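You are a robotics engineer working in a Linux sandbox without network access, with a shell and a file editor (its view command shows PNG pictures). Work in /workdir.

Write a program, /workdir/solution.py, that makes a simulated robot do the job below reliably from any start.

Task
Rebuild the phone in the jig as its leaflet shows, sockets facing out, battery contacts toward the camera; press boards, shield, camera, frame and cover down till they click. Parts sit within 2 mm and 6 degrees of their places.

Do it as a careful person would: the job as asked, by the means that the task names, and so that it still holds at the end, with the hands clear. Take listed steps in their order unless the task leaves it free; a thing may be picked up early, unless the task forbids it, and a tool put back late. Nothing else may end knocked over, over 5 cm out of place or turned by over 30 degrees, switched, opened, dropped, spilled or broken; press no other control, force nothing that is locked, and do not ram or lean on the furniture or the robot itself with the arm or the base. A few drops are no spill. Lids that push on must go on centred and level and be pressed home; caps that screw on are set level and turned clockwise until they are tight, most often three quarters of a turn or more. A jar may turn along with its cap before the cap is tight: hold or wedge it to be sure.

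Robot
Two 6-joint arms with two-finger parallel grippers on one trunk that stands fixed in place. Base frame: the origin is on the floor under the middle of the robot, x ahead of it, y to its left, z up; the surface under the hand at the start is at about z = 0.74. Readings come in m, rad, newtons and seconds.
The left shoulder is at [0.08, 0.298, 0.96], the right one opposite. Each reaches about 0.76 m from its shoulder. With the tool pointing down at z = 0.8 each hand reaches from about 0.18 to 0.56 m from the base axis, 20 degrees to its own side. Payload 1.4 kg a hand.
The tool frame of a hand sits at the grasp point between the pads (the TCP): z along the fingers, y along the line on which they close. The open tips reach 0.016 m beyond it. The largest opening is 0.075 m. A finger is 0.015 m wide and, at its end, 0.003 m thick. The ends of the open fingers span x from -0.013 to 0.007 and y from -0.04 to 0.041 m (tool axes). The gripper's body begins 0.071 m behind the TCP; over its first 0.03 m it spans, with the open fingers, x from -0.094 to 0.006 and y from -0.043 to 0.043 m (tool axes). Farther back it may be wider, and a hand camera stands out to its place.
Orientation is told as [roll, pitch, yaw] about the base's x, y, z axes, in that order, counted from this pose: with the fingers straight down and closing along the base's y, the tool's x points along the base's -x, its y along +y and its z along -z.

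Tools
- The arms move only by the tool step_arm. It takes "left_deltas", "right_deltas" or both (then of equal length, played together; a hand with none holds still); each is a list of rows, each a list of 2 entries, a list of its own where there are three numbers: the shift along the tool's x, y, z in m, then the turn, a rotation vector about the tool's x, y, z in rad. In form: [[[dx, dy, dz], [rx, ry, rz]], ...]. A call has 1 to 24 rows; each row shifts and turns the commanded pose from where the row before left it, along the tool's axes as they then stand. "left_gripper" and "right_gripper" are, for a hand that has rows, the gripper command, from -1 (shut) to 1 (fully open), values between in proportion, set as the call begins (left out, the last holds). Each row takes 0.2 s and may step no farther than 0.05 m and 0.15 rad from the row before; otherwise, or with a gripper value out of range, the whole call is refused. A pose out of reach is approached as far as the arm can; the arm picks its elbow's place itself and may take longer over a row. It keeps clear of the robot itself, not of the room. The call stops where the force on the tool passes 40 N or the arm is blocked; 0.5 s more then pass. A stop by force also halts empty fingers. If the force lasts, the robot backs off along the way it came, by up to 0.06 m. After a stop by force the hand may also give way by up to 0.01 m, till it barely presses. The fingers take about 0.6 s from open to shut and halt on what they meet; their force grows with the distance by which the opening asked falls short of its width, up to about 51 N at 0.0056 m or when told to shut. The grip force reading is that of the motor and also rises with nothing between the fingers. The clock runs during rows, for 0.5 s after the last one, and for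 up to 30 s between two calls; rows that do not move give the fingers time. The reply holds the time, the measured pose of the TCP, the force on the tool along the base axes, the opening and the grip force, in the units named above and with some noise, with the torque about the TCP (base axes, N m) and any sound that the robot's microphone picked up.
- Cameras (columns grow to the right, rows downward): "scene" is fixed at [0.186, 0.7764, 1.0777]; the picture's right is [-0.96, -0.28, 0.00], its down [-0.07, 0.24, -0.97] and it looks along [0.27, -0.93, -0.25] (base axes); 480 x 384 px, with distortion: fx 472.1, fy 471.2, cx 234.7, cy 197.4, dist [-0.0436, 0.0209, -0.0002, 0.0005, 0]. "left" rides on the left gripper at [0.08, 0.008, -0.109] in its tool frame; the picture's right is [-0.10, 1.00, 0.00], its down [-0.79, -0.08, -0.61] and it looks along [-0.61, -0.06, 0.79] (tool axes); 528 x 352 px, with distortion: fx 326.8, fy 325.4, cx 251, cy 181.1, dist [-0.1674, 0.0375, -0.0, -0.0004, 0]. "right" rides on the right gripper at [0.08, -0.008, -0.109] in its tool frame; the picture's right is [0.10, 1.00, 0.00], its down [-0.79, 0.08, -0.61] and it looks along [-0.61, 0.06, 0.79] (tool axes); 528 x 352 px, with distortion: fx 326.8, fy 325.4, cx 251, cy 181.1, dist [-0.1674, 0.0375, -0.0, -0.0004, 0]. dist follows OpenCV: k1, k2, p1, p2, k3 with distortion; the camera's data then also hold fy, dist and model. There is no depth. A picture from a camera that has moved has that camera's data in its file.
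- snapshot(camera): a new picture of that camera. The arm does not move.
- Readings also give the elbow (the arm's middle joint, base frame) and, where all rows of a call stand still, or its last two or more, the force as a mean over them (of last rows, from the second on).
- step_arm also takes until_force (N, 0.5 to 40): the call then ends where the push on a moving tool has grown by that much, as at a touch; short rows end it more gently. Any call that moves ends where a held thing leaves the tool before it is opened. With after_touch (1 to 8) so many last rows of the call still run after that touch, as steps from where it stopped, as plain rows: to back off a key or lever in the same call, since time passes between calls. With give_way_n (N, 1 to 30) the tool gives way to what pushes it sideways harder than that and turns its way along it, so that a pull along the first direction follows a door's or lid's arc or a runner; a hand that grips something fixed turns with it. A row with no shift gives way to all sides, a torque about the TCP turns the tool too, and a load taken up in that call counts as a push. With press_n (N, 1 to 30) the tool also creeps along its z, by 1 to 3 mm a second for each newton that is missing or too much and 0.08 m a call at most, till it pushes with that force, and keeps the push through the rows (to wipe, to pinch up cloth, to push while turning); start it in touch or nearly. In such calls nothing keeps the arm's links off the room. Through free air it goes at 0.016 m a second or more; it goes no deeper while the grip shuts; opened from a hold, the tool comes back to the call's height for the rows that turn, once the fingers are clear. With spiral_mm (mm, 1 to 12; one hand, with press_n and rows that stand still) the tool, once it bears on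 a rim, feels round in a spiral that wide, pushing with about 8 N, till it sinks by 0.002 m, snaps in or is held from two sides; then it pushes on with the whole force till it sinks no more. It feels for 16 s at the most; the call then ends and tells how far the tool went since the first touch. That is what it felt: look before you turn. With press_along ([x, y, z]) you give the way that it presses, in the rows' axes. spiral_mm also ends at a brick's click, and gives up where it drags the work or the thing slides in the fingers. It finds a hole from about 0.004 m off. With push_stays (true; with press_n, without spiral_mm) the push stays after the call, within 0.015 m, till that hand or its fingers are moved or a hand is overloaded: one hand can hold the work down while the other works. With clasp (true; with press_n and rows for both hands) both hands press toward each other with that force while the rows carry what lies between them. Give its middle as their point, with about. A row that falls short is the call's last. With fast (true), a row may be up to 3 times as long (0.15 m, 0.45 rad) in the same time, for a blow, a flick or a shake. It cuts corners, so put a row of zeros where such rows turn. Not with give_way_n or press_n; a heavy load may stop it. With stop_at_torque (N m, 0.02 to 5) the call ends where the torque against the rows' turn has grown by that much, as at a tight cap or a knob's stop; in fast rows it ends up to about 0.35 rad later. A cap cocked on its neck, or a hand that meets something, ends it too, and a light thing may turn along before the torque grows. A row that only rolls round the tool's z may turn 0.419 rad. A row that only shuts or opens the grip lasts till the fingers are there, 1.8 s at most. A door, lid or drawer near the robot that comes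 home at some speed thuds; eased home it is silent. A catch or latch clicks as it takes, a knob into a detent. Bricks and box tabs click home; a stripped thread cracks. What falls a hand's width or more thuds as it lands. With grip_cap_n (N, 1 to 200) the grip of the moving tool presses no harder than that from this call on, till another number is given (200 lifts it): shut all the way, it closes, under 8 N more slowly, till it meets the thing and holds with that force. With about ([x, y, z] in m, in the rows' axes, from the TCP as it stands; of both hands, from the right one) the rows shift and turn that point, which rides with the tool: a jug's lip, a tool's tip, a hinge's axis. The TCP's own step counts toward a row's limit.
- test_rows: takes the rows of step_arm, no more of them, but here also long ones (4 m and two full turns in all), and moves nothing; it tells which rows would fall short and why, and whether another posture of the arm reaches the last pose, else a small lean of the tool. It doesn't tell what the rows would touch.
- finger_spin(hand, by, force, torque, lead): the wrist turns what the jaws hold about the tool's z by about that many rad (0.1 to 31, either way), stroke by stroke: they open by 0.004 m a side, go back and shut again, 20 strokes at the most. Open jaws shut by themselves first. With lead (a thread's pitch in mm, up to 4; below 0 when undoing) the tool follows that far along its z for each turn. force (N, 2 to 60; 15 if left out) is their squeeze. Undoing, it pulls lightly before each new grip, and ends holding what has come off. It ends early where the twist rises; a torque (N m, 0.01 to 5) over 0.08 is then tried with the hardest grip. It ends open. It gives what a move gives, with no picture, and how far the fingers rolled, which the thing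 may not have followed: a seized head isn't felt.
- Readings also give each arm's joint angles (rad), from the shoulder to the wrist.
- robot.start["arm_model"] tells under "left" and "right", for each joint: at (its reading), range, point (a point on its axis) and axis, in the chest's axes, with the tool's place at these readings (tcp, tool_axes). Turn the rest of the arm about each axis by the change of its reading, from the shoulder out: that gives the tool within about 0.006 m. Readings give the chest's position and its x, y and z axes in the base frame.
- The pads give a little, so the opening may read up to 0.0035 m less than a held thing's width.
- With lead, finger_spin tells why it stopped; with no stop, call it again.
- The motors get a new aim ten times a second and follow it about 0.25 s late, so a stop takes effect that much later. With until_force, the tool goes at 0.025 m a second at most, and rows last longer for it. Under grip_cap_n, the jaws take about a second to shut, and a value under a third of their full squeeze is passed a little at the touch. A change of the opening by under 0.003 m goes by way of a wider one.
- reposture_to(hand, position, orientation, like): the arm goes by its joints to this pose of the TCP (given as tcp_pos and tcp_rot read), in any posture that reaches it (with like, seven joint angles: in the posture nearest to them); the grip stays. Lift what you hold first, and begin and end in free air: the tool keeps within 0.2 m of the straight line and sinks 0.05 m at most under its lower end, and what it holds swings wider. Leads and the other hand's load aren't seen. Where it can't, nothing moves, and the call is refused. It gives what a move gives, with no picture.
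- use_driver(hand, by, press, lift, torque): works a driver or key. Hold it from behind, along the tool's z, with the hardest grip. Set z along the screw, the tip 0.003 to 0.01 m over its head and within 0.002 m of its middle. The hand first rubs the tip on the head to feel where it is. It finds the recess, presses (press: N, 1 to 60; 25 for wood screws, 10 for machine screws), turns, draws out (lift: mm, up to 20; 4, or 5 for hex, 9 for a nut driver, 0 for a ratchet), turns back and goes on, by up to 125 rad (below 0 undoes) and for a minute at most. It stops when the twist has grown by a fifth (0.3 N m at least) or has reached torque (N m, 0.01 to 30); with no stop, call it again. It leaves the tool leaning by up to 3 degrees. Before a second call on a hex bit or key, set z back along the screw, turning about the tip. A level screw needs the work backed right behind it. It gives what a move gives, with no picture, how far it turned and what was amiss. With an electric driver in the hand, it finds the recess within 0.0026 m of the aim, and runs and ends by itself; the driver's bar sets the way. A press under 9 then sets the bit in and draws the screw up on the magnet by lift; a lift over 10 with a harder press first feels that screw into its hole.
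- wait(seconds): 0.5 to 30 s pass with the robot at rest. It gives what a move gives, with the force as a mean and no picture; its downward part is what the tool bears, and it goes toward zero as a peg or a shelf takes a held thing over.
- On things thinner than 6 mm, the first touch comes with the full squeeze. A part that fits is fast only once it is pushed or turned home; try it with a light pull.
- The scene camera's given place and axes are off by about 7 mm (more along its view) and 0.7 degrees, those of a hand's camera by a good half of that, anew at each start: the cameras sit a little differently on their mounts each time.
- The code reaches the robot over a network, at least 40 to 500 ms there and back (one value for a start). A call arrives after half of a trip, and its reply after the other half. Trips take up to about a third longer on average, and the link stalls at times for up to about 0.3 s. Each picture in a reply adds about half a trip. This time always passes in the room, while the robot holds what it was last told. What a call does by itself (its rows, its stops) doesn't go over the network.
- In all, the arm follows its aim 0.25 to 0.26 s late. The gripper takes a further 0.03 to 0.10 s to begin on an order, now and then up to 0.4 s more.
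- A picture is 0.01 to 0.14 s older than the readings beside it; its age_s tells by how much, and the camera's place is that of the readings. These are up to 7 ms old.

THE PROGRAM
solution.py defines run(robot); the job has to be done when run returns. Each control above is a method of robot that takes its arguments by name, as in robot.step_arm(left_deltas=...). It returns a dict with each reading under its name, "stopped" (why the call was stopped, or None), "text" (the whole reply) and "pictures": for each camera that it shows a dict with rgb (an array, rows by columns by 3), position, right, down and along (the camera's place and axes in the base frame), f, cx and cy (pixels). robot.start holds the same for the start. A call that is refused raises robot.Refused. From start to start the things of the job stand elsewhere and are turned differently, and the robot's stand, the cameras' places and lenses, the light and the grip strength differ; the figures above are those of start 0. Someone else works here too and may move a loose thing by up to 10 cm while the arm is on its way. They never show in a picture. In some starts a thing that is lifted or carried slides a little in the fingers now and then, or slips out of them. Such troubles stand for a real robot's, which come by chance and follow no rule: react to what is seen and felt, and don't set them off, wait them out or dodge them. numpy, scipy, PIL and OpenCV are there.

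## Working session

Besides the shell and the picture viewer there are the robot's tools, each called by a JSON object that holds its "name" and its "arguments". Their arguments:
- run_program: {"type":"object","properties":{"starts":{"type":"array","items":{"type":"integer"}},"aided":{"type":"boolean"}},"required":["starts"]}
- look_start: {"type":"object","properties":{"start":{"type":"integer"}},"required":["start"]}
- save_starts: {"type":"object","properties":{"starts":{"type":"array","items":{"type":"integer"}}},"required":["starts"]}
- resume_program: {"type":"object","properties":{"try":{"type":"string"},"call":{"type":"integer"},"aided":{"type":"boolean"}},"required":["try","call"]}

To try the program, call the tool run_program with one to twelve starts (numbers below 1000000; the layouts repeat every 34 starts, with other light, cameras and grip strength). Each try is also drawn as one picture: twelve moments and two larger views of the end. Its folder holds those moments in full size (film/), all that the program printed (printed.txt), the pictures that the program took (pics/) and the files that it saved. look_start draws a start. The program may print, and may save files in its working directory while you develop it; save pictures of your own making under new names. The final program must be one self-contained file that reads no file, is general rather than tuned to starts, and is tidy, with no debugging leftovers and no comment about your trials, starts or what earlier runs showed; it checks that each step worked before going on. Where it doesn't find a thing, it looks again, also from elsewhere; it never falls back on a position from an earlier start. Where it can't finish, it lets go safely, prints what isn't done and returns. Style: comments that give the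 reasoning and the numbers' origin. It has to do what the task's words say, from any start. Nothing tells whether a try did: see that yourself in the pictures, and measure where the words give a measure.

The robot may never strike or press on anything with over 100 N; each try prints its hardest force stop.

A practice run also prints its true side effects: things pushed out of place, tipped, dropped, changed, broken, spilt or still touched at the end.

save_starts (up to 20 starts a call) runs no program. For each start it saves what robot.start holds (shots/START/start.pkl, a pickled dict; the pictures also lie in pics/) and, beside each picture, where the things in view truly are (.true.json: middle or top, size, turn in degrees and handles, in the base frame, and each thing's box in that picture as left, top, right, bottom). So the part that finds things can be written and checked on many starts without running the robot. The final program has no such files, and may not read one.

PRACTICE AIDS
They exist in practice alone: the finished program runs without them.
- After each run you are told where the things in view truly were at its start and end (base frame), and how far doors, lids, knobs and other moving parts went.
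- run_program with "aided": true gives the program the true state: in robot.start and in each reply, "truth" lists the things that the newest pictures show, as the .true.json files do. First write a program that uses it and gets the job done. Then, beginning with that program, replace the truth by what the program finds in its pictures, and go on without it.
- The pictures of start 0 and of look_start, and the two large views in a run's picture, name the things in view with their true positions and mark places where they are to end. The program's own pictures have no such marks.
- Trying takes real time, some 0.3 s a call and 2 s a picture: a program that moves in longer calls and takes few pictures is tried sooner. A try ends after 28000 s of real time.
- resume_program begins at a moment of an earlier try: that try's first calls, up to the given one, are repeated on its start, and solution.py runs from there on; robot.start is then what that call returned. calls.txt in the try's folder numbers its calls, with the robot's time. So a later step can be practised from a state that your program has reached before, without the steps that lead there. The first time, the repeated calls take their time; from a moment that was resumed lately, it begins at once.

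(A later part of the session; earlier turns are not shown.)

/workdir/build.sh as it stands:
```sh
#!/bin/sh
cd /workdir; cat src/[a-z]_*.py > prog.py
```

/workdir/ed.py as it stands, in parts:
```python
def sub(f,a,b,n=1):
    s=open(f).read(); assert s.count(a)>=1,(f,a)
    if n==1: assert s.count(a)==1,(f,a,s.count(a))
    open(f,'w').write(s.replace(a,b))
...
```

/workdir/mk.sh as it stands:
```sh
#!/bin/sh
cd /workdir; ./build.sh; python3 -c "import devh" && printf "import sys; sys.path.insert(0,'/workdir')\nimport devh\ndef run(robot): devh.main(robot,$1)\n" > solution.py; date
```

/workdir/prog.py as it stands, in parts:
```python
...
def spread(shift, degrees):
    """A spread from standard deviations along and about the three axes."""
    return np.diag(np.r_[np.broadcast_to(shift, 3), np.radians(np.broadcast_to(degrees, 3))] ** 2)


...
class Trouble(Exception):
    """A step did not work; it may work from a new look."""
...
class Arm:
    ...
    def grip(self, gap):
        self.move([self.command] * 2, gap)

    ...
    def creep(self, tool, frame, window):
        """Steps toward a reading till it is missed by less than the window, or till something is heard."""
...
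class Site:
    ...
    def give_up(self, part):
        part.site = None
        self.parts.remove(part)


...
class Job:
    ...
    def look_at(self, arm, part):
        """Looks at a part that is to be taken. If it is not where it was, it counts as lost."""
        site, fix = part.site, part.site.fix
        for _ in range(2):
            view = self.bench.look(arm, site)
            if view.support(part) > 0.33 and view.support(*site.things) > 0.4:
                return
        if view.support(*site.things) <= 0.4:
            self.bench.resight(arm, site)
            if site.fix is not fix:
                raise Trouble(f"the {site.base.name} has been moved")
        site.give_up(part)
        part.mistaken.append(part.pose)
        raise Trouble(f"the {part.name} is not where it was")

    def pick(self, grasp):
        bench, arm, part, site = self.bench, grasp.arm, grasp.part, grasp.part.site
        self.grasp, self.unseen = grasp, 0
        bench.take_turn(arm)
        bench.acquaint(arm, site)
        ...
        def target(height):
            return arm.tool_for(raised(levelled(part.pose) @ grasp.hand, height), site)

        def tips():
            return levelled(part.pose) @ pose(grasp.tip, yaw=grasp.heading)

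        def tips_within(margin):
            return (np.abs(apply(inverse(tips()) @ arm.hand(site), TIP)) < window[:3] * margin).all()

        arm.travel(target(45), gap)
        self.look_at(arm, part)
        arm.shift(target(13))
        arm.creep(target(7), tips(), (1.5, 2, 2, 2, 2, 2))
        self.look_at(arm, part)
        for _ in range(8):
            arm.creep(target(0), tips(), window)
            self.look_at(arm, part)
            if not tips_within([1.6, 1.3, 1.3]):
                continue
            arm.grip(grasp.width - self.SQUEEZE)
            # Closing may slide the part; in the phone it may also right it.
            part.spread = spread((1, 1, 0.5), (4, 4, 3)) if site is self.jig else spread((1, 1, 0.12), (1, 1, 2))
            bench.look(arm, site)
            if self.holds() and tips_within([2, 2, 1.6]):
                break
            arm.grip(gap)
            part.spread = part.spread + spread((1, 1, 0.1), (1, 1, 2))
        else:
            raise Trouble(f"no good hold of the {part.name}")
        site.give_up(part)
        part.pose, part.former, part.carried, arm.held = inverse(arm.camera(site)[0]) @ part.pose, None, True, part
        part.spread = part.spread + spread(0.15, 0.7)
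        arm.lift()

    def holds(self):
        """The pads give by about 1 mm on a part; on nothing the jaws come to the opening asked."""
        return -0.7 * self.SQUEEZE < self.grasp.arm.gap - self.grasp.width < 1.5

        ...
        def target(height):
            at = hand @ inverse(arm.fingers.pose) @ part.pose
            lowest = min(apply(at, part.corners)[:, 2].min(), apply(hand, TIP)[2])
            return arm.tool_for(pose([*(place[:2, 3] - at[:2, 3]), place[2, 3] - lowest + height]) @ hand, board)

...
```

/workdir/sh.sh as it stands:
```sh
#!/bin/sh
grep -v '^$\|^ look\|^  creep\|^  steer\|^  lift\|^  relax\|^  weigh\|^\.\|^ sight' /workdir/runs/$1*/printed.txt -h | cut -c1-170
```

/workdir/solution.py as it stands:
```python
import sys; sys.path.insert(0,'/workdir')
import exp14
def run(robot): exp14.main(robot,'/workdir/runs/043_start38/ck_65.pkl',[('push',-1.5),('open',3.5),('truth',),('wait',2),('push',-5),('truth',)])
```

```bash
cd /workdir; cat devh.py; ./mk.sh "'/workdir/runs/043_start38/ck_38.pkl',[1,2,3,4]"
```

```text
"""development harness"""
import sys,time,pickle,os,traceback; sys.path.insert(0,'/workdir')
os.environ['OMP_NUM_THREADS']='1'
import numpy as np, cv2
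import prog as S
from prog import *
np.set_printoptions(precision=2,suppress=True,linewidth=200)
MAXFAIL=4
SKIP=('stopped in','t:','left_','right_','chest','left joints','right joints')
NAMES={'logic board':'teal logic board','shield':'silver shield cover','camera':'square camera module','buzzer':'round gold buzzer motor','earphone socket':'blue earphone socket','speaker':'black ringer speaker','port board':'green port board','frame':'white middle frame','battery':'slim black battery','cover':'red back cover'}
def tr(R,part):
    t=R.truth.get(NAMES[part.name]); c=R.truth.get('stripped grey chassis')
    if t and c:
        d=1000*(np.array(t['centre'])-c['centre']); print(f"   TRUTH[{t['n']}]",part.name,'xy',np.round([-d[1]-part.seat[0,3],d[0]-part.seat[1,3]],1),'yaw',t['yaw']-c['yaw'],'tilt',t['tilt'],t['foot_top_z'],'chassis',c['centre'],c['yaw'])
class Rob:
    def __init__(s,robot,start=None,n=0): s.robot=robot; s.start=start or robot.start; s.Refused=robot.Refused; s.n=n; s.truth={}; s.t=0; s.t0=time.time()
    def __getstate__(s): return {}
    def __getattr__(s,name):
        if name.startswith('__'): raise AttributeError(name)
        def f(**kw):
            r=getattr(s.robot,name)(**kw); s.n+=1; s.t=r.get('t',s.t)
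            for t in r.get('truth',[]) or []: s.truth[t['name']]=dict(t,n=s.n)
            if name=='snapshot':
                if 'heard' in r.get('text',''): print(f'   [{s.n}] snapshot',re.findall('heard.*',r['text']))
            else:
                ex=[l[:110] for l in r['text'].split('\n') if l.strip() and not l.startswith(SKIP)]
                if ex or r.get('stopped'): print(f'   [{s.n}] t={s.t}',r.get("stopped") or '',ex)
            return r
        return f
def gam(im,g=0.65): return (255*(np.clip(im,0,255)/255)**g).astype(np.uint8)[...,::-1].copy()
def zoom(view,centre=None,half=(70,50),scale=4,mode='pd'):
    P=view.picture
    if centre is None:
        f=[at for t,at in view.placed if t.name=='fingers'][0]; centre=apply(f,TIP+[0,0,3])
    elif isinstance(centre,str): centre=[at for t,at in view.placed if t.name.startswith(centre)][0][:3,3]
    c=P.project(np.array(centre,float)); hx,hy=half
    X,Y=np.meshgrid(np.arange(hx,-hx,-1/scale),np.arange(hy,-hy,-1/scale)); uv=np.stack([X,Y],-1)+c
    im=gam(P.sample(uv)); out=[]
    if 'p' in mode: out.append(im.copy())
    if 'd' in mode:
        E=Edges(P,view.placed,len(view.traced),3); d=im.copy()
        w,pl=agreement(E.place,E.worth,np.zeros(len(E.place)),1.0) if len(E.place) else ([],[])
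        for u,ww,wt in zip(E.uv,w,E.weight):
            a=(np.array(half)-(u-c))*scale
            cv2.circle(d,tuple((a*16).astype(int)),18,(0,255,0) if ww>0.2*wt else (0,0,255),-1,cv2.LINE_AA,4)
        out.append(d)
    if 'r' in mode: out.append(gam(cv2.GaussianBlur(cast(uv/P.f,view.placed)[1][...,:3].astype(np.float32),(0,0),0.5*scale)))
    return np.hstack(out)
def tw(T): return (to_twist(T)*DEGREES).round(1)
def instrument(R):
    os.makedirs('z',exist_ok=True)
    look0=S.Bench.look; sight0=S.Bench.sight; cr0=S.Arm.creep
    def look(self,arm,site,*a,**k):
        cam,sp=arm.camera(site,1); t0=time.process_time(); v=look0(self,arm,site,*a,**k); t0=time.process_time()-t0
        d=twist_between(cam@inverse(arm.mount),v.camera@inverse(arm.mount))*DEGREES
        print(f' look[{R.n}] {arm.side[0]} {t0:.1f}s q{v.support(*[t for t in v.traced if not t.carried]):.2f} d',d.round(1),' '.join(f'{t.name[:3]}{v.support(t):.2f}' for t,n in zip(v.traced,v.sought) if n>3))
        w=copy.copy(v); w.picture=copy.copy(v.picture); w.picture.rgb=v.picture.rgb.astype(np.uint8)
        pickle.dump(w,open(f'z/{R.n:03d}.pkl','wb'))
        return v
    def sight(self,arm,site,*a,**k):
        ok=sight0(self,arm,site,*a,**k); print(f' sight[{R.n}]',arm.side,site.base.name,ok,(site.base.pose[:3,3].round(),round(float(yaw_of(site.base.pose)),1)) if ok else ''); return ok
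    def creep(self,tool,frame,*a,**k):
        tr=[]; mv=self.move
        m=lambda: -to_twist(inverse(frame)@tool@inverse(self.tool)@frame)
        tr.append(m())
        def move(*aa,**kk): mv(*aa,**kk); tr.append(m())
        self.move=move
        try: cr0(self,tool,frame,*a,**k)
        finally: del self.move
        print(f'  creep[{R.n}]',' '.join('(%.1f %.1f %.1f)'%tuple(x[:3]) for x in tr),'rot',(57.3*m()[3:]).round(1))
    lift0=S.Arm.lift; relax0=S.Arm.relax
    def traced(f,tag):
        def g(self):
            tr=[]; had='move' in self.__dict__; mv=self.move; t0=apply(self.tool,TIP); F0=self.force[2]
            def move(*aa,**kk): mv(*aa,**kk); tr.append('(%.1f %.1f %.1f|%.1f)'%(*(apply(self.tool,TIP)-t0),self.force[2]))
            self.move=move
            try: f(self)
            finally:
                if had: self.move=mv
                else: del self.move
            if tr: print(f'  {tag}[{R.n}] F{F0}',' '.join(tr))
        return g
    S.Arm.lift=traced(lift0,'lift'); S.Arm.relax=traced(relax0,'relax')
    S.Arm.creep=creep; S.Bench.look=look; S.Bench.sight=sight
    steer0=Job.steer
    def steer(J,arm,p,goal,*a,**k):
        tr=[]; mv=arm.move
        m=lambda: '(%.1f %.1f %.1f|%.1f %.1f %.1f)'%(*(-J.miss(p,np.eye(4))[:3]),*(arm.force@J.chassis.pose[:3,:3]))
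        tr.append(m())
        def move(*aa,**kk): mv(*aa,**kk); tr.append(m())
        arm.move=move
        try: steer0(J,arm,p,goal,*a,**k)
        finally:
            del arm.move
            print(f'  steer[{R.n}]',' '.join(tr))
    Job.steer=steer
    weigh0=Bench.weigh
    def weigh(b,p,*a):
        r=weigh0(b,p,*a); print('  weigh %.1f'%r[0],tw(inverse(p.seat)@r[1])); return r
    Bench.weigh=weigh
    def wrap(name,after=None,before=None,cls=Job):
        f=getattr(cls,name)
        def g(self,*a,**k):
            if before: before(self,*a,**k)
            r=f(self,*a,**k)
            if after: after(self,*a,**k)
            return r
        setattr(cls,name,g)
    def st(tag):
        def f(J,arm,*a):
            p=arm.held
            ex=f'{np.round(a[0],1)} {a[1]}' if tag=='.push' else ''
            if p: print(f'{tag}[{R.n}]',ex,'edge',(-J.miss(p,np.eye(4))).round(1),'F',arm.force,'tips',J.tips_on(p).round(1),round(arm.gap,1))
            elif tag=='.push': print(f'.push[{R.n}]',ex,arm.force)
        return f
    wrap('look_in',st('.look')); wrap('push',st('.push')); wrap('hover',st('hover')); wrap('rub_in',st('rubbed')); wrap('hook_on',st('hooked'))
    wrap('pick',lambda J,g: print(f'picked[{R.n}] tip',(J.tips_on(g.part)-[*g.tip[:2],0]).round(1),'rot',tw(inverse(g.part.pose)@g.arm.fingers.pose@inverse(g.hand))[3:],round(g.arm.gap,1)),
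         lambda J,g: print(f'pick[{R.n}]',g.part.name,g.arm.side,g.heading,round(180-lean_of(g.hand))))
    wrap('inspect',lambda J,arm,p: (print(f'INSPECT[{R.n}]',p.name,tw(J.offset(p)),'sd',(np.sqrt(np.diag(p.spread))*DEGREES).round(1),J.clicked(p),J.popped),tr(R,p),tr(R,J.bench.parts[3]) if p.name!='buzzer' and J.bench.parts[3] in J.bench.built else 0))
    wrap('tamp',lambda J,arm,p,u: print(f'TAMPED[{R.n}]'),lambda J,arm,p,u: (print(f'TAMP[{R.n}]'),tr(R,u)))
    wrap('insert',None,lambda J,p: checkpoint(R,J,f'{R.n}'))
    wrap('install',None,lambda J,p: (print('=====',p.name),checkpoint(R,J,f'{R.n}')))
    fails=[0]
    def cnt(J,p):
        fails[0]+=1
        if fails[0]>MAXFAIL: raise RuntimeError('too many recoveries')
    wrap('recover',None,cnt)
    wrap('recover',None,lambda J,p: (print(f'RECOVER[{R.n}]',J.grasp and J.grasp.arm.gap),tr(R,p)))
    wrap('nudge',None,lambda J,p: print(f'NUDGE[{R.n}]'))
    wrap('touch',None,lambda J,p,*a: print(f'TOUCH[{R.n}]',p.name))
    wrap('set_down',None,lambda J,*a: print(f'SETDOWN[{R.n}]'))
    wrap('search',lambda b,p,*a: (print(f'FOUND[{R.n}]',tw(p.pose)),tr(R,p)),lambda b,p,*a: print(f'SEARCH[{R.n}]'),Bench)
def loadview(f):
    v=pickle.load(open(f,'rb')); v.picture.rgb=v.picture.rgb.astype(np.float32); return v
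def checkpoint(R,obj,tag):
    pickle.dump((R.n,R.start,obj),open(f'ck_{tag}.pkl','wb')); print(f'.ck {tag} t={R.t} real={time.time()-R.t0:.0f}')
def restore(robot,f):
    n,start,J=pickle.load(open(f,'rb')); R=Rob(robot,start,n)
    for a in J.bench.arms: a.robot=R; a.__dict__.setdefault('eased',False); a.__dict__.setdefault('pushing',False)
    J.__dict__.setdefault('unseen',0)
    for p,q in zip(J.bench.parts,make_parts()):
        p.__dict__.setdefault('alike',q.alike); p.__dict__.setdefault('mistaken',[]); p.__dict__.setdefault('former',None); p.seat,p.rim,p.round,p.tips=q.seat,q.rim,q.round,q.tips
    return R,J
def main(robot,ck=None,which=range(10)):
    if ck: R,J=restore(robot,ck); instrument(R)
    else: R=Rob(robot); instrument(R); J=Job(R)
    try:
        if not ck: J.bench.survey()
        for i in which:
            if J.bench.parts[i] not in J.bench.built: J.install(J.bench.parts[i])
        if len(which)==10: J.withdraw()
    except Exception: traceback.print_exc(file=sys.stdout)
    print(f'END calls {R.n} real {time.time()-R.t0:.0f}'); print('\n'*3000)
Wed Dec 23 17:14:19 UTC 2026
```

{"name": "resume_program", "arguments": {"try": "043_start38", "call": 38, "aided": true}}

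```text
start 38: the program ran to its end; ended at 472 s after 384 calls; force stops 0; side effects: none; picture: runs/052_start38/film.png
truly, at the start (base frame, m): blue earphone socket middle [0.488, 0.155, 0.756], turned -78.0 degrees; round gold buzzer motor middle [0.508, 0.061, 0.756], turned -78.0 degrees; black ringer speaker middle [0.459, 0.069, 0.756], turned -78.0 degrees; slim black battery middle [0.397, -0.278, 0.757], turned 38.0 degrees; teal logic board middle [0.543, 0.156, 0.756], turned -78.0 degrees; silver shield cover middle [0.575, 0.081, 0.753], turned -78.0 degrees; square camera module middle [0.498, 0.108, 0.758], turned -78.0 degrees; green port board middle [0.446, 0.132, 0.756], turned -78.0 degrees; white middle frame middle [0.449, -0.178, 0.755], turned -52.0 degrees; red back cover middle [0.504, -0.252, 0.755], turned -52.0 degrees; white parts board middle [0.513, 0.103, 0.747], turned -78.0 degrees; grey parts board middle [0.456, -0.231, 0.749], turned -52.0 degrees; cracked display middle [0.503, 0.353, 0.756], turned -90.0 degrees; black spares board middle [0.503, 0.353, 0.747], turned -90.0 degrees; stripped grey chassis middle [0.573, -0.052, 0.767], turned -90.0 degrees; red scrap tray middle [0.628, 0.338, 0.75], turned -90.0 degrees
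truly, at the end (base frame, m): blue earphone socket middle [0.619, -0.035, 0.77], turned -90.0 degrees; round gold buzzer motor middle [0.619, -0.069, 0.77], turned -95.0 degrees; black ringer speaker middle [0.459, 0.069, 0.756], turned -78.0 degrees; slim black battery middle [0.397, -0.278, 0.757], turned 38.0 degrees; teal logic board middle [0.582, -0.052, 0.77], turned -90.0 degrees; silver shield cover middle [0.596, -0.041, 0.771], turned -88.0 degrees; square camera module middle [0.619, -0.052, 0.771], turned -87.0 degrees; green port board middle [0.446, 0.132, 0.756], turned -78.0 degrees; white middle frame middle [0.449, -0.178, 0.755], turned -52.0 degrees; red back cover middle [0.504, -0.252, 0.755], turned -52.0 degrees; stripped grey chassis middle [0.573, -0.052, 0.767], turned -90.0 degrees; white parts board middle [0.513, 0.103, 0.747], turned -78.0 degrees; phone rebuild leaflet middle [0.828, -0.121, 0.873], turned -80.0 degrees; grey parts board middle [0.456, -0.231, 0.749], turned -52.0 degrees; cracked display middle [0.503, 0.353, 0.756], turned -90.0 degrees; black spares board middle [0.503, 0.353, 0.747], turned -90.0 degrees
```

```bash
cd /workdir; ./sh.sh 052; grep -h "^  lift\|^  relax" runs/052*/printed.txt | cut -c1-200
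```

```text
===== shield
pick[38] shield right 0 45
picked[60] tip [-0.2 -1.2  1.2] rot [-0.7  0.3  0. ] 19.8
hover[80]  edge [ 1.1 -0.4  4.1  1.7  1.4  0.8] F [-3.6 -2.3  0.8] tips [-0.2 -1.3  1. ] 19.8
   [88] t=129.0  ['heard: snap']
rubbed[88]  edge [ 0.2  0.4 -0.2 -3.   1.2  1.2] F [-4.7 -2.6  0.2] tips [-0.2 -1.4  1.5] 19.8
INSPECT[97] shield [ 0.  -0.1  0.1  0.8  0.6  2.1] sd [0.2 0.3 0.3 0.6 0.7 0.7] True 0
   TRUTH[97] shield xy [ 0.  -0.6] yaw 2.0 tilt 0 [0.77, 0.773] chassis [0.573, -0.052, 0.767] -90.0
The shield has clicked in 0.1 mm and 2.3 degrees off its place.
===== camera
pick[97] camera right 0 35
picked[125] tip [ 0.1 -0.1  3. ] rot [-0.2  0.3  0.7] 10.9
   [140] t=180.8  ['heard: snap']
hover[141]  edge [ 0.  -0.2  0.6  0.  -0.2  0.2] F [4.3 1.9 0.6] tips [-0.  -0.1  3. ] 10.9
rubbed[141]  edge [ 0.  -0.2  0.6  0.  -0.2  0.2] F [4.3 1.9 0.6] tips [-0.  -0.1  3. ] 10.9
INSPECT[149] camera [ 0.3 -0.3  0.3  0.2 -1.  -1. ] sd [0.3 0.3 0.3 1.1 1.2 1.6] True 0
   TRUTH[149] camera xy [-0.  -0.1] yaw 0.0 tilt 0 [0.767, 0.775] chassis [0.573, -0.052, 0.767] -90.0
The camera has clicked in 0.5 mm and 1.4 degrees off its place.
===== buzzer
pick[149] buzzer right 0 35
picked[179] tip [ 0.1 -0.9  1.7] rot [-0.2  0.  -0. ] 9.6
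hover[211]  edge [ 1.  -0.3  2.5 -0.5 -0.3  0. ] F [-3.4 -1.7 -0.7] tips [ 0.  -1.5  1.8] 9.6
rubbed[228]  edge [-0.2  0.1  0.4 -0.3 -0.1 -0. ] F [0.1 0.4 1.7] tips [-0.  -1.5  1.8] 9.6
INSPECT[237] buzzer [-0.5  0.3  0.2  4.8  4.7 -0. ] sd [0.2 0.2 0.2 0.6 0.7 0.8] False 0
   TRUTH[237] buzzer xy [-1.1  0.3] yaw -3.0 tilt 11 [0.767, 0.774] chassis [0.573, -0.052, 0.767] -90.0
The buzzer lies 0.6 mm and 6.7 degrees off its place.
===== earphone socket
pick[237] earphone socket right 0 45
picked[252] tip [-0.   1.1  2.9] rot [-0.   0.7 -0.1] 7.9
TAMP[252]
   TRUTH[238] buzzer xy [-1.1  0.3] yaw -3.0 tilt 11 [0.767, 0.774] chassis [0.573, -0.052, 0.767] -90.0
hover[266]  edge [-0.7  0.9  3.2  0.3  0.3  0.2] F [-1.9 -1.4 -0.1] tips [-0.   1.2  2.9] 7.9
TAMPED[282]
INSPECT[286] buzzer [-0.1 -0.2 -0.2  4.5  4.5  0. ] sd [0.2 0.3 0.2 0.6 0.7 0.8] False 0
   TRUTH[286] buzzer xy [-0.1  0.3] yaw -6.0 tilt 1 [0.767, 0.772] chassis [0.573, -0.052, 0.767] -90.0
The buzzer lies 0.3 mm and 6.4 degrees off its place.
TAMP[286]
   TRUTH[286] buzzer xy [-0.1  0.3] yaw -6.0 tilt 1 [0.767, 0.772] chassis [0.573, -0.052, 0.767] -90.0
hover[296]  edge [-0.5  0.1  2.6 -0.1  0.4  0. ] F [-4.5 -2.6  1.2] tips [0.  0.9 2.8] 7.6
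TAMPED[307]
INSPECT[311] buzzer [ 0.2 -0.5 -0.1  0.6  0.3 -0. ] sd [0.2 0.3 0.1 0.8 0.9 2. ] False 0
   TRUTH[311] buzzer xy [-0.1  0.3] yaw -6.0 tilt 0 [0.767, 0.772] chassis [0.573, -0.052, 0.767] -90.0
The buzzer lies 0.6 mm and 0.7 degrees off its place.
hover[328]  edge [ 0.4  1.   4.1  0.4 -0.1  0. ] F [0.7 1.2 1.6] tips [-0.   1.   2.8] 7.6
rubbed[358]  edge [ 0.3 -0.9  0.3 -0.1 -0.3  0.2] F [-0.2 -0.2  1.1] tips [0.  0.8 2.9] 7.6
   [361] t=407.2  ['heard: pop']
INSPECT[367] earphone socket [ 0.3 -0.  -0.   0.1  0.4  0.2] sd [0.2 0.3 0.1 0.7 0.8 1.1] False 1
   TRUTH[367] earphone socket xy [ 0.6 -0.4] yaw 0.0 tilt 0 [0.767, 0.772] chassis [0.573, -0.052, 0.767] -90.0
   TRUTH[367] buzzer xy [-0.1 -0.7] yaw -7.0 tilt 0 [0.767, 0.772] chassis [0.573, -0.052, 0.767] -90.0
The earphone socket lies 0.3 mm and 0.4 degrees off its place.
Something has popped; pressing the shield again.
TOUCH[367] shield
Something has popped; pressing the camera again.
TOUCH[401] camera
   [412] t=463.8  ['heard: snap']
END calls 422 real 533
  lift[60] F1.5 (0.7 0.8 1.7|-1.4) (-0.8 -0.8 1.4|-0.9) (2.1 1.8 12.8|-1.7) (2.1 1.9 30.2|-1.5)
  lift[93] F1.7 (-0.2 -0.0 1.1|-0.3) (0.7 0.3 3.8|-3.7) (3.1 1.7 13.3|-2.1) (1.8 1.1 31.1|-1.1)
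  lift[125] F0.5 (0.8 0.8 1.7|-2.5) (2.2 1.7 8.3|-2.6) (1.9 1.3 25.1|-2.4)
  lift[145] F-1.3 (3.0 1.6 4.3|-2.1) (4.6 2.3 13.0|-1.2) (3.8 1.8 30.1|-2.1)
  lift[179] F-0.5 (-0.3 -0.2 1.3|-1.4) (2.3 2.1 11.0|-3.0) (0.3 0.2 25.5|-2.1)
  relax[229] F1.7 (2.1 0.6 1.7|0.7)
  lift[233] F1.0 (1.4 0.1 3.7|-0.9) (5.7 2.7 19.2|-2.3) (3.2 1.5 30.4|-1.6)
  lift[252] F1.4 (0.1 0.4 1.4|-1.3) (-0.5 -0.6 2.8|-2.2) (0.4 1.7 10.7|-2.0) (0.3 1.7 28.8|-1.3)
  relax[279] F5.5 (1.6 0.5 3.4|0.5)
  lift[282] F5.5 (1.6 0.5 3.4|0.5) (2.9 0.4 5.3|-2.0) (7.3 2.2 17.6|-1.8) (6.0 0.8 32.6|-2.2)
  relax[304] F6.0 (3.6 0.5 5.0|0.8)
  lift[307] F6.0 (3.6 0.5 5.0|0.8) (5.9 1.7 9.7|-1.9) (9.4 3.7 20.6|-1.8) (10.9 4.0 41.7|-2.7)
  relax[359] F1.1 (0.4 0.2 0.4|-0.1)
  lift[363] F-0.3 (-2.2 -1.3 1.3|-3.0) (-3.3 -1.9 7.5|-1.2) (-7.0 -4.2 19.8|-1.6)
  relax[398] F9.2 (0.1 -0.8 3.6|1.3) (0.4 -0.9 4.8|-0.4)
  lift[401] F9.2 (0.1 -0.8 3.6|1.3) (0.4 -0.9 4.8|-0.4) (3.4 0.4 11.1|-1.2) (4.6 1.3 16.6|-0.8) (4.2 0.7 36.1|-2.0)
  lift[422] F0.8 (-0.5 0.1 1.0|-0.6) (-3.8 -1.5 4.6|-1.5) (-1.3 0.4 14.6|-2.0) (-3.0 -0.5 32.7|-2.0)
```

```bash
cd /workdir; cat ed.py; python3 - <<'EOF'
from ed import *
sub(F,'''            if site.fix is not fix:
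                raise Trouble(f"the {site.base.name} has been moved")
        site.give_up(part)
        part.mistaken.append(part.pose)
        raise Trouble(f"the {part.name} is not where it was")
''','''            if site.fix is not fix:
                raise Trouble(f"the {site.base.name} has been moved")
        self.lose(part)

    @staticmethod
    def lose(part):
        part.site.give_up(part)
        part.mistaken.append(part.pose)
        raise Trouble(f"the {part.name} is not where it was")
''')
sub(F,'''        self.look_at(arm, part)
        for _ in range(8):
            arm.creep(target(0), tips(), window)''','''        self.look_at(arm, part)
        empty = 0
        for _ in range(8):
            arm.creep(target(0), tips(), window)''')
sub(F,'''                break
            arm.grip(gap)
            part.spread = part.spread + spread((1, 1, 0.1), (1, 1, 2))
''','''                break
            empty += not self.holds()
            arm.grip(gap)
            part.spread = part.spread + spread((1, 1, 0.1), (1, 1, 2))
            if empty > 2:
                self.lose(part)
''')
EOF
./mk.sh "'/workdir/runs/043_start55/ck_197.pkl',range(3,10)"
```

```text
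def sub(f,a,b,n=1):
    s=open(f).read(); assert s.count(a)>=1,(f,a)
    if n==1: assert s.count(a)==1,(f,a,s.count(a))
    open(f,'w').write(s.replace(a,b))
A='src/a_geometry.py';B='src/b_shapes.py'; C='src/c_vision.py'; D='src/d_arm.py'; E='src/e_bench.py'; F='src/f_job.py'
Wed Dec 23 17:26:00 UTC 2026
```

{"name": "resume_program", "arguments": {"try": "043_start55", "call": 197, "aided": true}}

```text
start 55: the program ran to its end; ended at 887 s after 277 calls; force stops 0; side effects: none; picture: runs/053_start55/film.png
truly, at the start (base frame, m): blue earphone socket middle [0.498, 0.278, 0.756], turned -77.0 degrees; round gold buzzer motor middle [0.519, 0.185, 0.756], turned -77.0 degrees; black ringer speaker middle [0.47, 0.192, 0.756], turned -77.0 degrees; slim black battery middle [0.451, -0.143, 0.757], turned 22.0 degrees; teal logic board middle [0.553, 0.28, 0.756], turned -77.0 degrees; silver shield cover middle [0.586, 0.206, 0.753], turned -77.0 degrees; square camera module middle [0.509, 0.232, 0.758], turned -77.0 degrees; green port board middle [0.457, 0.255, 0.756], turned -77.0 degrees; white middle frame middle [0.53, -0.062, 0.755], turned -68.0 degrees; red back cover middle [0.562, -0.148, 0.755], turned -68.0 degrees; white parts board middle [0.524, 0.227, 0.747], turned -77.0 degrees; black spares board middle [0.553, 0.453, 0.747], turned -90.0 degrees; grey parts board middle [0.522, -0.115, 0.749], turned -68.0 degrees; stripped grey chassis middle [0.623, 0.048, 0.767], turned -90.0 degrees
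truly, at the end (base frame, m): blue earphone socket middle [0.498, 0.278, 0.756], turned -77.0 degrees; round gold buzzer motor middle [0.833, 0.272, 0.742], turned 70.0 degrees; black ringer speaker middle [0.47, 0.192, 0.756], turned -77.0 degrees; slim black battery middle [0.451, -0.143, 0.757], turned 22.0 degrees; teal logic board middle [0.632, 0.048, 0.77], turned -90.0 degrees; silver shield cover middle [0.647, 0.059, 0.771], turned -89.0 degrees; square camera module middle [0.669, 0.048, 0.771], turned -89.0 degrees; green port board middle [0.457, 0.255, 0.756], turned -77.0 degrees; white middle frame middle [0.53, -0.062, 0.755], turned -68.0 degrees; red back cover middle [0.562, -0.148, 0.755], turned -68.0 degrees; white parts board middle [0.524, 0.227, 0.747], turned -77.0 degrees; stripped grey chassis middle [0.623, 0.048, 0.767], turned -90.0 degrees; cracked display middle [0.553, 0.453, 0.756], turned -90.0 degrees; black spares board middle [0.553, 0.453, 0.747], turned -90.0 degrees; red scrap tray middle [0.678, 0.438, 0.75], turned -90.0 degrees; grey parts board middle [0.522, -0.115, 0.749], turned -68.0 degrees
```

```bash
cd /workdir; grep -v '^$\|^  weigh' runs/053*/printed.txt | cut -c1-260 | head -70
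```

```text
===== buzzer
.ck 197 t=0 real=0
pick[197] buzzer left 0 50
 look[199] l 0.1s q0.75 d [ 1.2  0.5 -0.6  0.  -0.1  0. ] whi0.69 buz0.77 ear0.74 por0.71 spe0.95 fin0.76
  creep[202] (1.8 4.4 18.9) (0.5 -0.0 5.2) (-0.1 -1.6 1.2) rot [ 0.3 -0.3 -0. ]
 look[203] l 0.2s q0.51 d [ 1.   0.7  0.6 -0.   0.   0.1] whi0.44 buz0.79 ear0.69 por0.45 spe0.84 fin0.71
  creep[210] (-0.7 -0.5 9.1) (-0.6 -4.2 0.0) (0.6 -1.1 -0.1) (0.9 -0.5 -0.8) (0.8 -0.5 -0.7) (0.8 -0.4 -0.6) (-1.3 -0.1 -0.1) (-0.6 0.2 -0.3) rot [-0.5 -0.1 -0.5]
 look[211] l 0.2s q0.46 d [ 0.  -0.3  0.1 -0.   0.1 -0. ] whi0.40 buz0.80 ear0.49 por0.36 spe0.84 fin0.71
 look[213] l 0.2s q0.48 d [ 0.  -0.2 -0.1 -0.   0.1 -0. ] whi0.43 buz0.63 ear0.54 por0.38 spe0.85 fin0.75
  lift[216] F1.1 (1.4 -0.7 1.7|0.4) (4.6 -2.3 9.4|-2.9) (4.8 -2.3 28.4|-3.4)
picked[216] tip [-0.2 -1.4  1. ] rot [-0.3 -0.2 -0.7] 9.9
.ck 216 t=337.7 real=26
 look[218] l 0.2s q0.66 d [ 0.9  0.2 -0.1 -0.1 -0.1 -0.1] jig0.35 cha0.70 fin0.80 buz0.75
.look[218]  edge [-5.4  3.5 54.4  0.9 -0.4  1. ] F [-6.5  4.2  0. ] tips [-0.1 -1.2  0.9] 9.9
  creep[221] (1.3 2.2 10.2) (1.2 -0.1 2.2) (1.1 -0.7 1.3) rot [-0.5 -0.1 -0.3]
 look[222] l 0.4s q0.64 d [-0.   1.1 -1.3 -0.  -0.1  0. ] jig0.25 cha0.66 fin0.82 buz0.70
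.look[222]  edge [-0.3 -0.9  9.7 -0.3 -0.1 -0.3] F [ 1.2 -0.5  1.1] tips [-0.2 -1.3  0.9] 9.8
  creep[231] (-0.1 -0.8 5.6) (-1.0 -2.9 -4.1) (-1.0 -2.9 -3.9) (-0.0 -0.9 -2.5) (1.3 1.3 0.9) (1.7 1.9 1.2) (-0.0 1.1 -1.1) (-1.0 -0.5 -2.3) (-0.8 -0.9 -1.5) (0.1 0.7 1.4) rot [-0.1 -0.  -0. ]
 look[232] l 0.4s q0.65 d [ 0.  -0.6  0.1 -0.   0.  -0. ] jig0.28 cha0.67 fin0.82 buz0.75
.look[232]  edge [ 0.7  0.7  5.8 -0.2 -0.   0.1] F [-0.5  1.   0.6] tips [-0.2 -1.3  0.9] 9.9
hover[232]  edge [ 0.7  0.7  5.8 -0.2 -0.   0.1] F [-0.5  1.   0.6] tips [-0.2 -1.3  0.9] 9.9
 look[238] l 0.9s q0.63 d [-0.4 -0.3  0.6 -0.  -0.1 -0.3] jig0.52 cha0.63 fin0.80 buz0.76
.look[238]  edge [-0.3 -1.7  3.1 -1.5  0.1  0.2] F [-5.6  2.9  0.1] tips [-0.2 -1.3  0.7] 9.8
  steer[238] (0.7 0.7 5.8|-1.0 -0.5 0.6) (1.1 0.7 5.1|2.7 6.0 -1.6) (1.0 0.1 3.9|-3.8 -6.5 1.7) (1.2 0.3 4.2|-1.1 -2.8 0.2) (1.3 0.4 4.0|1.1 1.2 0.2) (-0.2 -2.0 2.3|-2.8 -5.7 0.1)
 look[244] l 0.4s q0.58 d [-0.8  0.1 -0.7  0.1  0.1  0. ] jig0.29 cha0.60 fin0.80 buz0.69
.look[244]  edge [ 1.3  1.7  1.3 -0.9 -0.5  0.2] F [ 7.1 -4.3  0.1] tips [-0.2 -1.2  0.7] 9.8
  steer[244] (-0.3 -1.7 3.1|-2.8 -5.7 0.1) (0.5 -0.8 3.0|-0.6 -0.6 1.3) (0.1 -1.1 1.5|-2.6 -4.5 0.9) (1.8 2.2 1.5|-1.6 -5.0 1.1) (1.5 2.0 1.8|4.4 6.3 0.8) (1.6 2.4 2.0|4.1 7.2 0.1)
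 look[246] l 0.4s q0.60 d [-1.4 -0.3  0.6 -0.  -0.   0. ] jig0.57 cha0.61 fin0.80 buz0.70
.look[246]  edge [ 0.6  2.   1.3 -1.1 -0.4  0.3] F [-1.   0.6  1.2] tips [-0.3 -1.2  0.7] 9.9
  steer[246] (1.3 1.7 1.3|4.1 7.2 0.1) (-0.0 1.6 0.4|-0.6 -1.0 1.2)
 look[252] l 0.3s q0.60 d [-0.5  0.6 -0.5  0.  -0.   0. ] jig0.59 cha0.60 fin0.80 buz0.73
.look[252]  edge [-1.3  1.1  1.3 -1.2  0.4  0.4] F [ 3.8 -1.8  0.7] tips [-0.3 -1.2  0.7] 9.8
  steer[252] (0.6 2.0 1.3|-0.6 -1.0 1.2) (0.1 2.3 1.8|3.2 6.1 1.2) (-0.2 2.4 1.8|3.7 5.3 1.1) (-0.4 1.5 1.9|1.1 2.9 1.8) (-0.7 1.1 1.3|-3.0 -4.7 1.0) (-0.7 0.9 1.8|1.7 3.8 0.7)
 look[258] l 0.5s q0.61 d [0.  0.3 0.3 0.  0.  0. ] jig0.63 cha0.60 fin0.80 buz0.83
.look[258]  edge [-0.8  0.3  1.3 -1.7  0.2  0.9] F [3.  0.3 0.9] tips [-0.3 -1.2  0.7] 9.9
  steer[258] (-1.3 1.1 1.3|1.7 3.8 0.7) (-1.0 0.8 1.3|2.5 6.1 0.6) (-1.0 0.5 0.8|-3.2 -3.4 1.0) (-1.0 0.4 1.0|-1.2 -0.1 0.8) (-0.6 0.2 1.3|2.6 6.6 0.7) (-0.4 -0.2 0.9|-0.4 3.0 0.9)
 look[262] l 0.6s q0.61 d [-0.2  0.3  0.3  0.1 -0.  -0. ] jig0.61 cha0.61 fin0.79 buz0.74
.look[262]  edge [-0.1 -0.7  0.9 -2.9  0.3  1. ] F [ 0.7 -0.2  1.3] tips [-0.3 -1.1  0.6] 9.9
  steer[262] (-0.8 0.3 1.3|-0.4 3.0 0.9) (-0.5 0.2 1.2|1.6 4.1 1.6) (-0.4 -0.1 1.0|-1.5 0.3 1.2) (0.1 -1.0 0.6|0.2 0.7 1.3)
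 look[265] l 0.3s q0.61 d [-0.2  0.7  0.4 -0.1  0.1  0.2] jig0.59 cha0.61 fin0.79 buz0.63
.look[265]  edge [ 0.2  0.1  0.9 -3.2 -0.1  1.2] F [-0.6  0.   2.2] tips [-0.2 -1.2  0.5] 9.8
  steer[265] (-0.1 -0.7 0.9|0.2 0.7 1.3) (0.1 -0.8 0.8|-1.7 0.3 1.8) (0.8 0.5 0.5|0.0 -0.6 2.2)
 look[268] l 0.3s q0.61 d [ 0.  -0.2  0.5 -0.1  0.  -0.1] jig0.56 cha0.62 fin0.79 buz0.55
.look[268]  edge [ 0.1 -0.6  0.9 -4.3  0.1  1.5] F [-6.8  5.3  2.5] tips [-0.2 -1.2  0.5] 9.8
  steer[268] (0.2 0.1 0.9|0.0 -0.6 2.2) (0.2 0.5 1.1|1.5 3.9 1.9) (-0.3 -1.0 0.6|-5.1 -6.9 2.5)
 look[274] l 0.5s q0.59 d [-0.8  0.3 -0.3  0.   0.1  0.1] jig0.46 cha0.62 fin0.81 buz0.62
.look[274]  edge [ 0.2  0.1  0.9 -4.4  0.4  1.7] F [ 4.9 -4.   3.7] tips [-0.2 -1.1  0.5] 9.9
  steer[274] (0.1 -0.6 0.9|-5.1 -6.9 2.5) (0.4 0.1 1.8|1.2 2.6 1.3) (0.9 0.1 1.3|0.2 1.9 2.4) (0.4 0.3 1.1|-1.2 1.3 2.6) (0.6 0.1 1.1|-0.3 -0.8 2.9) (0.7 1.0 1.4|3.9 5.0 3.7)
 look[276] l 0.5s q0.59 d [-0.2  0.   0.6 -0.1  0.1  0.1] jig0.47 cha0.62 fin0.81 buz0.52
.look[276]  edge [ 0.1  0.1  0.9 -5.3  0.4  1.8] F [ 3.  -0.9  4.2] tips [-0.2 -1.1  0.5] 9.9
  steer[276] (0.2 0.1 0.9|3.9 5.0 3.7) (-0.1 0.0 0.3|0.8 3.0 4.2)
 look[282] l 0.3s q0.56 d [-0.1 -0.6  0.6 -0.   0.   0.1] jig0.40 cha0.60 fin0.80 buz0.57
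.look[282]  edge [ 0.   0.3  1.  -5.4  1.3  2.5] F [-5.2  1.7  6.2] tips [-0.2 -1.   0.5] 9.9
  steer[282] (0.1 0.1 0.9|0.8 3.0 4.2) (0.2 -0.2 1.1|1.2 2.3 3.2) (0.5 -0.3 1.6|2.1 3.4 3.7) (-0.5 -0.0 1.1|0.7 1.7 3.3) (-0.2 -0.1 0.8|-1.1 -1.4 5.2) (-0.7 -0.0 0.5|-1.6 -5.2 6.2)
 look[288] l 0.3s q0.56 d [-0.4  0.1 -0.1 -0.   0.1  0.1] jig0.38 cha0.60 fin0.80 buz0.54
.look[288]  edge [ 0.   0.4  1.2 -6.3  2.1  2. ] F [-0.9 -1.   5.5] tips [-0.2 -1.   0.5] 9.9
  steer[288] (0.0 0.3 1.0|-1.6 -5.2 6.2) (-0.0 0.4 1.1|-2.7 -4.8 5.1) (-0.1 0.4 1.0|-2.2 -5.3 5.6) (-0.2 0.4 1.2|-4.3 -6.8 5.0) (-0.0 0.6 1.1|-2.7 -3.6 6.0) (0.0 0.8 1.5|1.0 -0.9 5.5)
 look[294] l 0.3s q0.56 d [ 0.3  0.4 -0.3  0.  -0.1  0.1] jig0.39 cha0.60 fin0.80 buz0.58
.look[294]  edge [ 0.2  1.   1.3 -6.6  2.9  1.6] F [ 1.3 -0.4  3.3] tips [-0.2 -1.   0.5] 9.9
  steer[294] (0.0 0.4 1.2|1.0 -0.9 5.5) (-0.1 0.4 1.4|1.8 1.7 5.5) (0.5 -0.2 1.2|-1.0 -2.8 5.2) (0.6 -0.2 1.2|0.2 -2.3 4.4) (0.6 0.2 1.1|-2.2 -4.6 5.6) (0.6 0.5 1.7|0.4 1.3 3.3)
 look[300] l 0.4s q0.55 d [-0.1 -0.1  1.  -0.  -0.   0.2] jig0.37 cha0.59 fin0.80 buz0.63
.look[300]  edge [-0.   2.   1.4 -6.9  2.6  2.3] F [-5.2  2.1  5.9] tips [-0.2 -1.   0.4] 9.9
  steer[300] (0.2 1.0 1.3|0.4 1.3 3.3) (-0.0 1.1 0.8|-0.7 -1.5 5.8) (-0.3 1.2 0.7|-2.8 -5.4 5.1) (-0.2 1.4 0.4|-4.7 -8.3 7.1) (0.4 2.2 0.9|0.7 0.4 5.5) (-0.3 1.9 0.4|-2.0 -5.2 5.9)
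 look[306] l 0.5s q0.55 d [ 0.4  0.8 -0.6  0.2 -0.1 -0.2] jig0.45 cha0.58 fin0.81 buz0.70
.look[306]  edge [-0.   1.1  1.2 -7.   3.2  3.1] F [ 3.1 -1.9  3.7] tips [-0.2 -1.   0.4] 9.9
  steer[306] (-0.0 2.0 1.4|-2.0 -5.2 5.9) (0.8 1.8 1.7|-2.4 -4.1 5.6) (0.8 2.3 1.9|-1.4 -3.0 6.9) (1.0 1.9 2.6|1.2 3.1 2.9) (1.0 0.9 2.0|-2.7 -2.5 3.4) (1.3 0.3 2.1|1.9 3.1 3.7)
 look[312] l 0.4s q0.53 d [-0.6  0.1  0.3  0.  -0.1  0.1] jig0.58 cha0.52 fin0.81 buz0.59
.look[312]  edge [ 0.1 -0.   1.3 -5.7  2.4  5.3] F [ 3.1 -2.7  3.5] tips [-0.2 -1.   0.5] 9.9
  steer[312] (-0.0 1.1 1.2|1.8 3.1 3.7) (0.2 0.2 1.0|-1.4 0.1 3.6) (0.4 0.2 1.3|2.0 4.3 3.6) (0.2 0.2 1.0|0.7 3.2 3.9) (0.1 0.4 1.1|2.0 3.9 5.2) (0.2 0.5 1.1|2.6 3.2 3.5)
the buzzer does not go in
```

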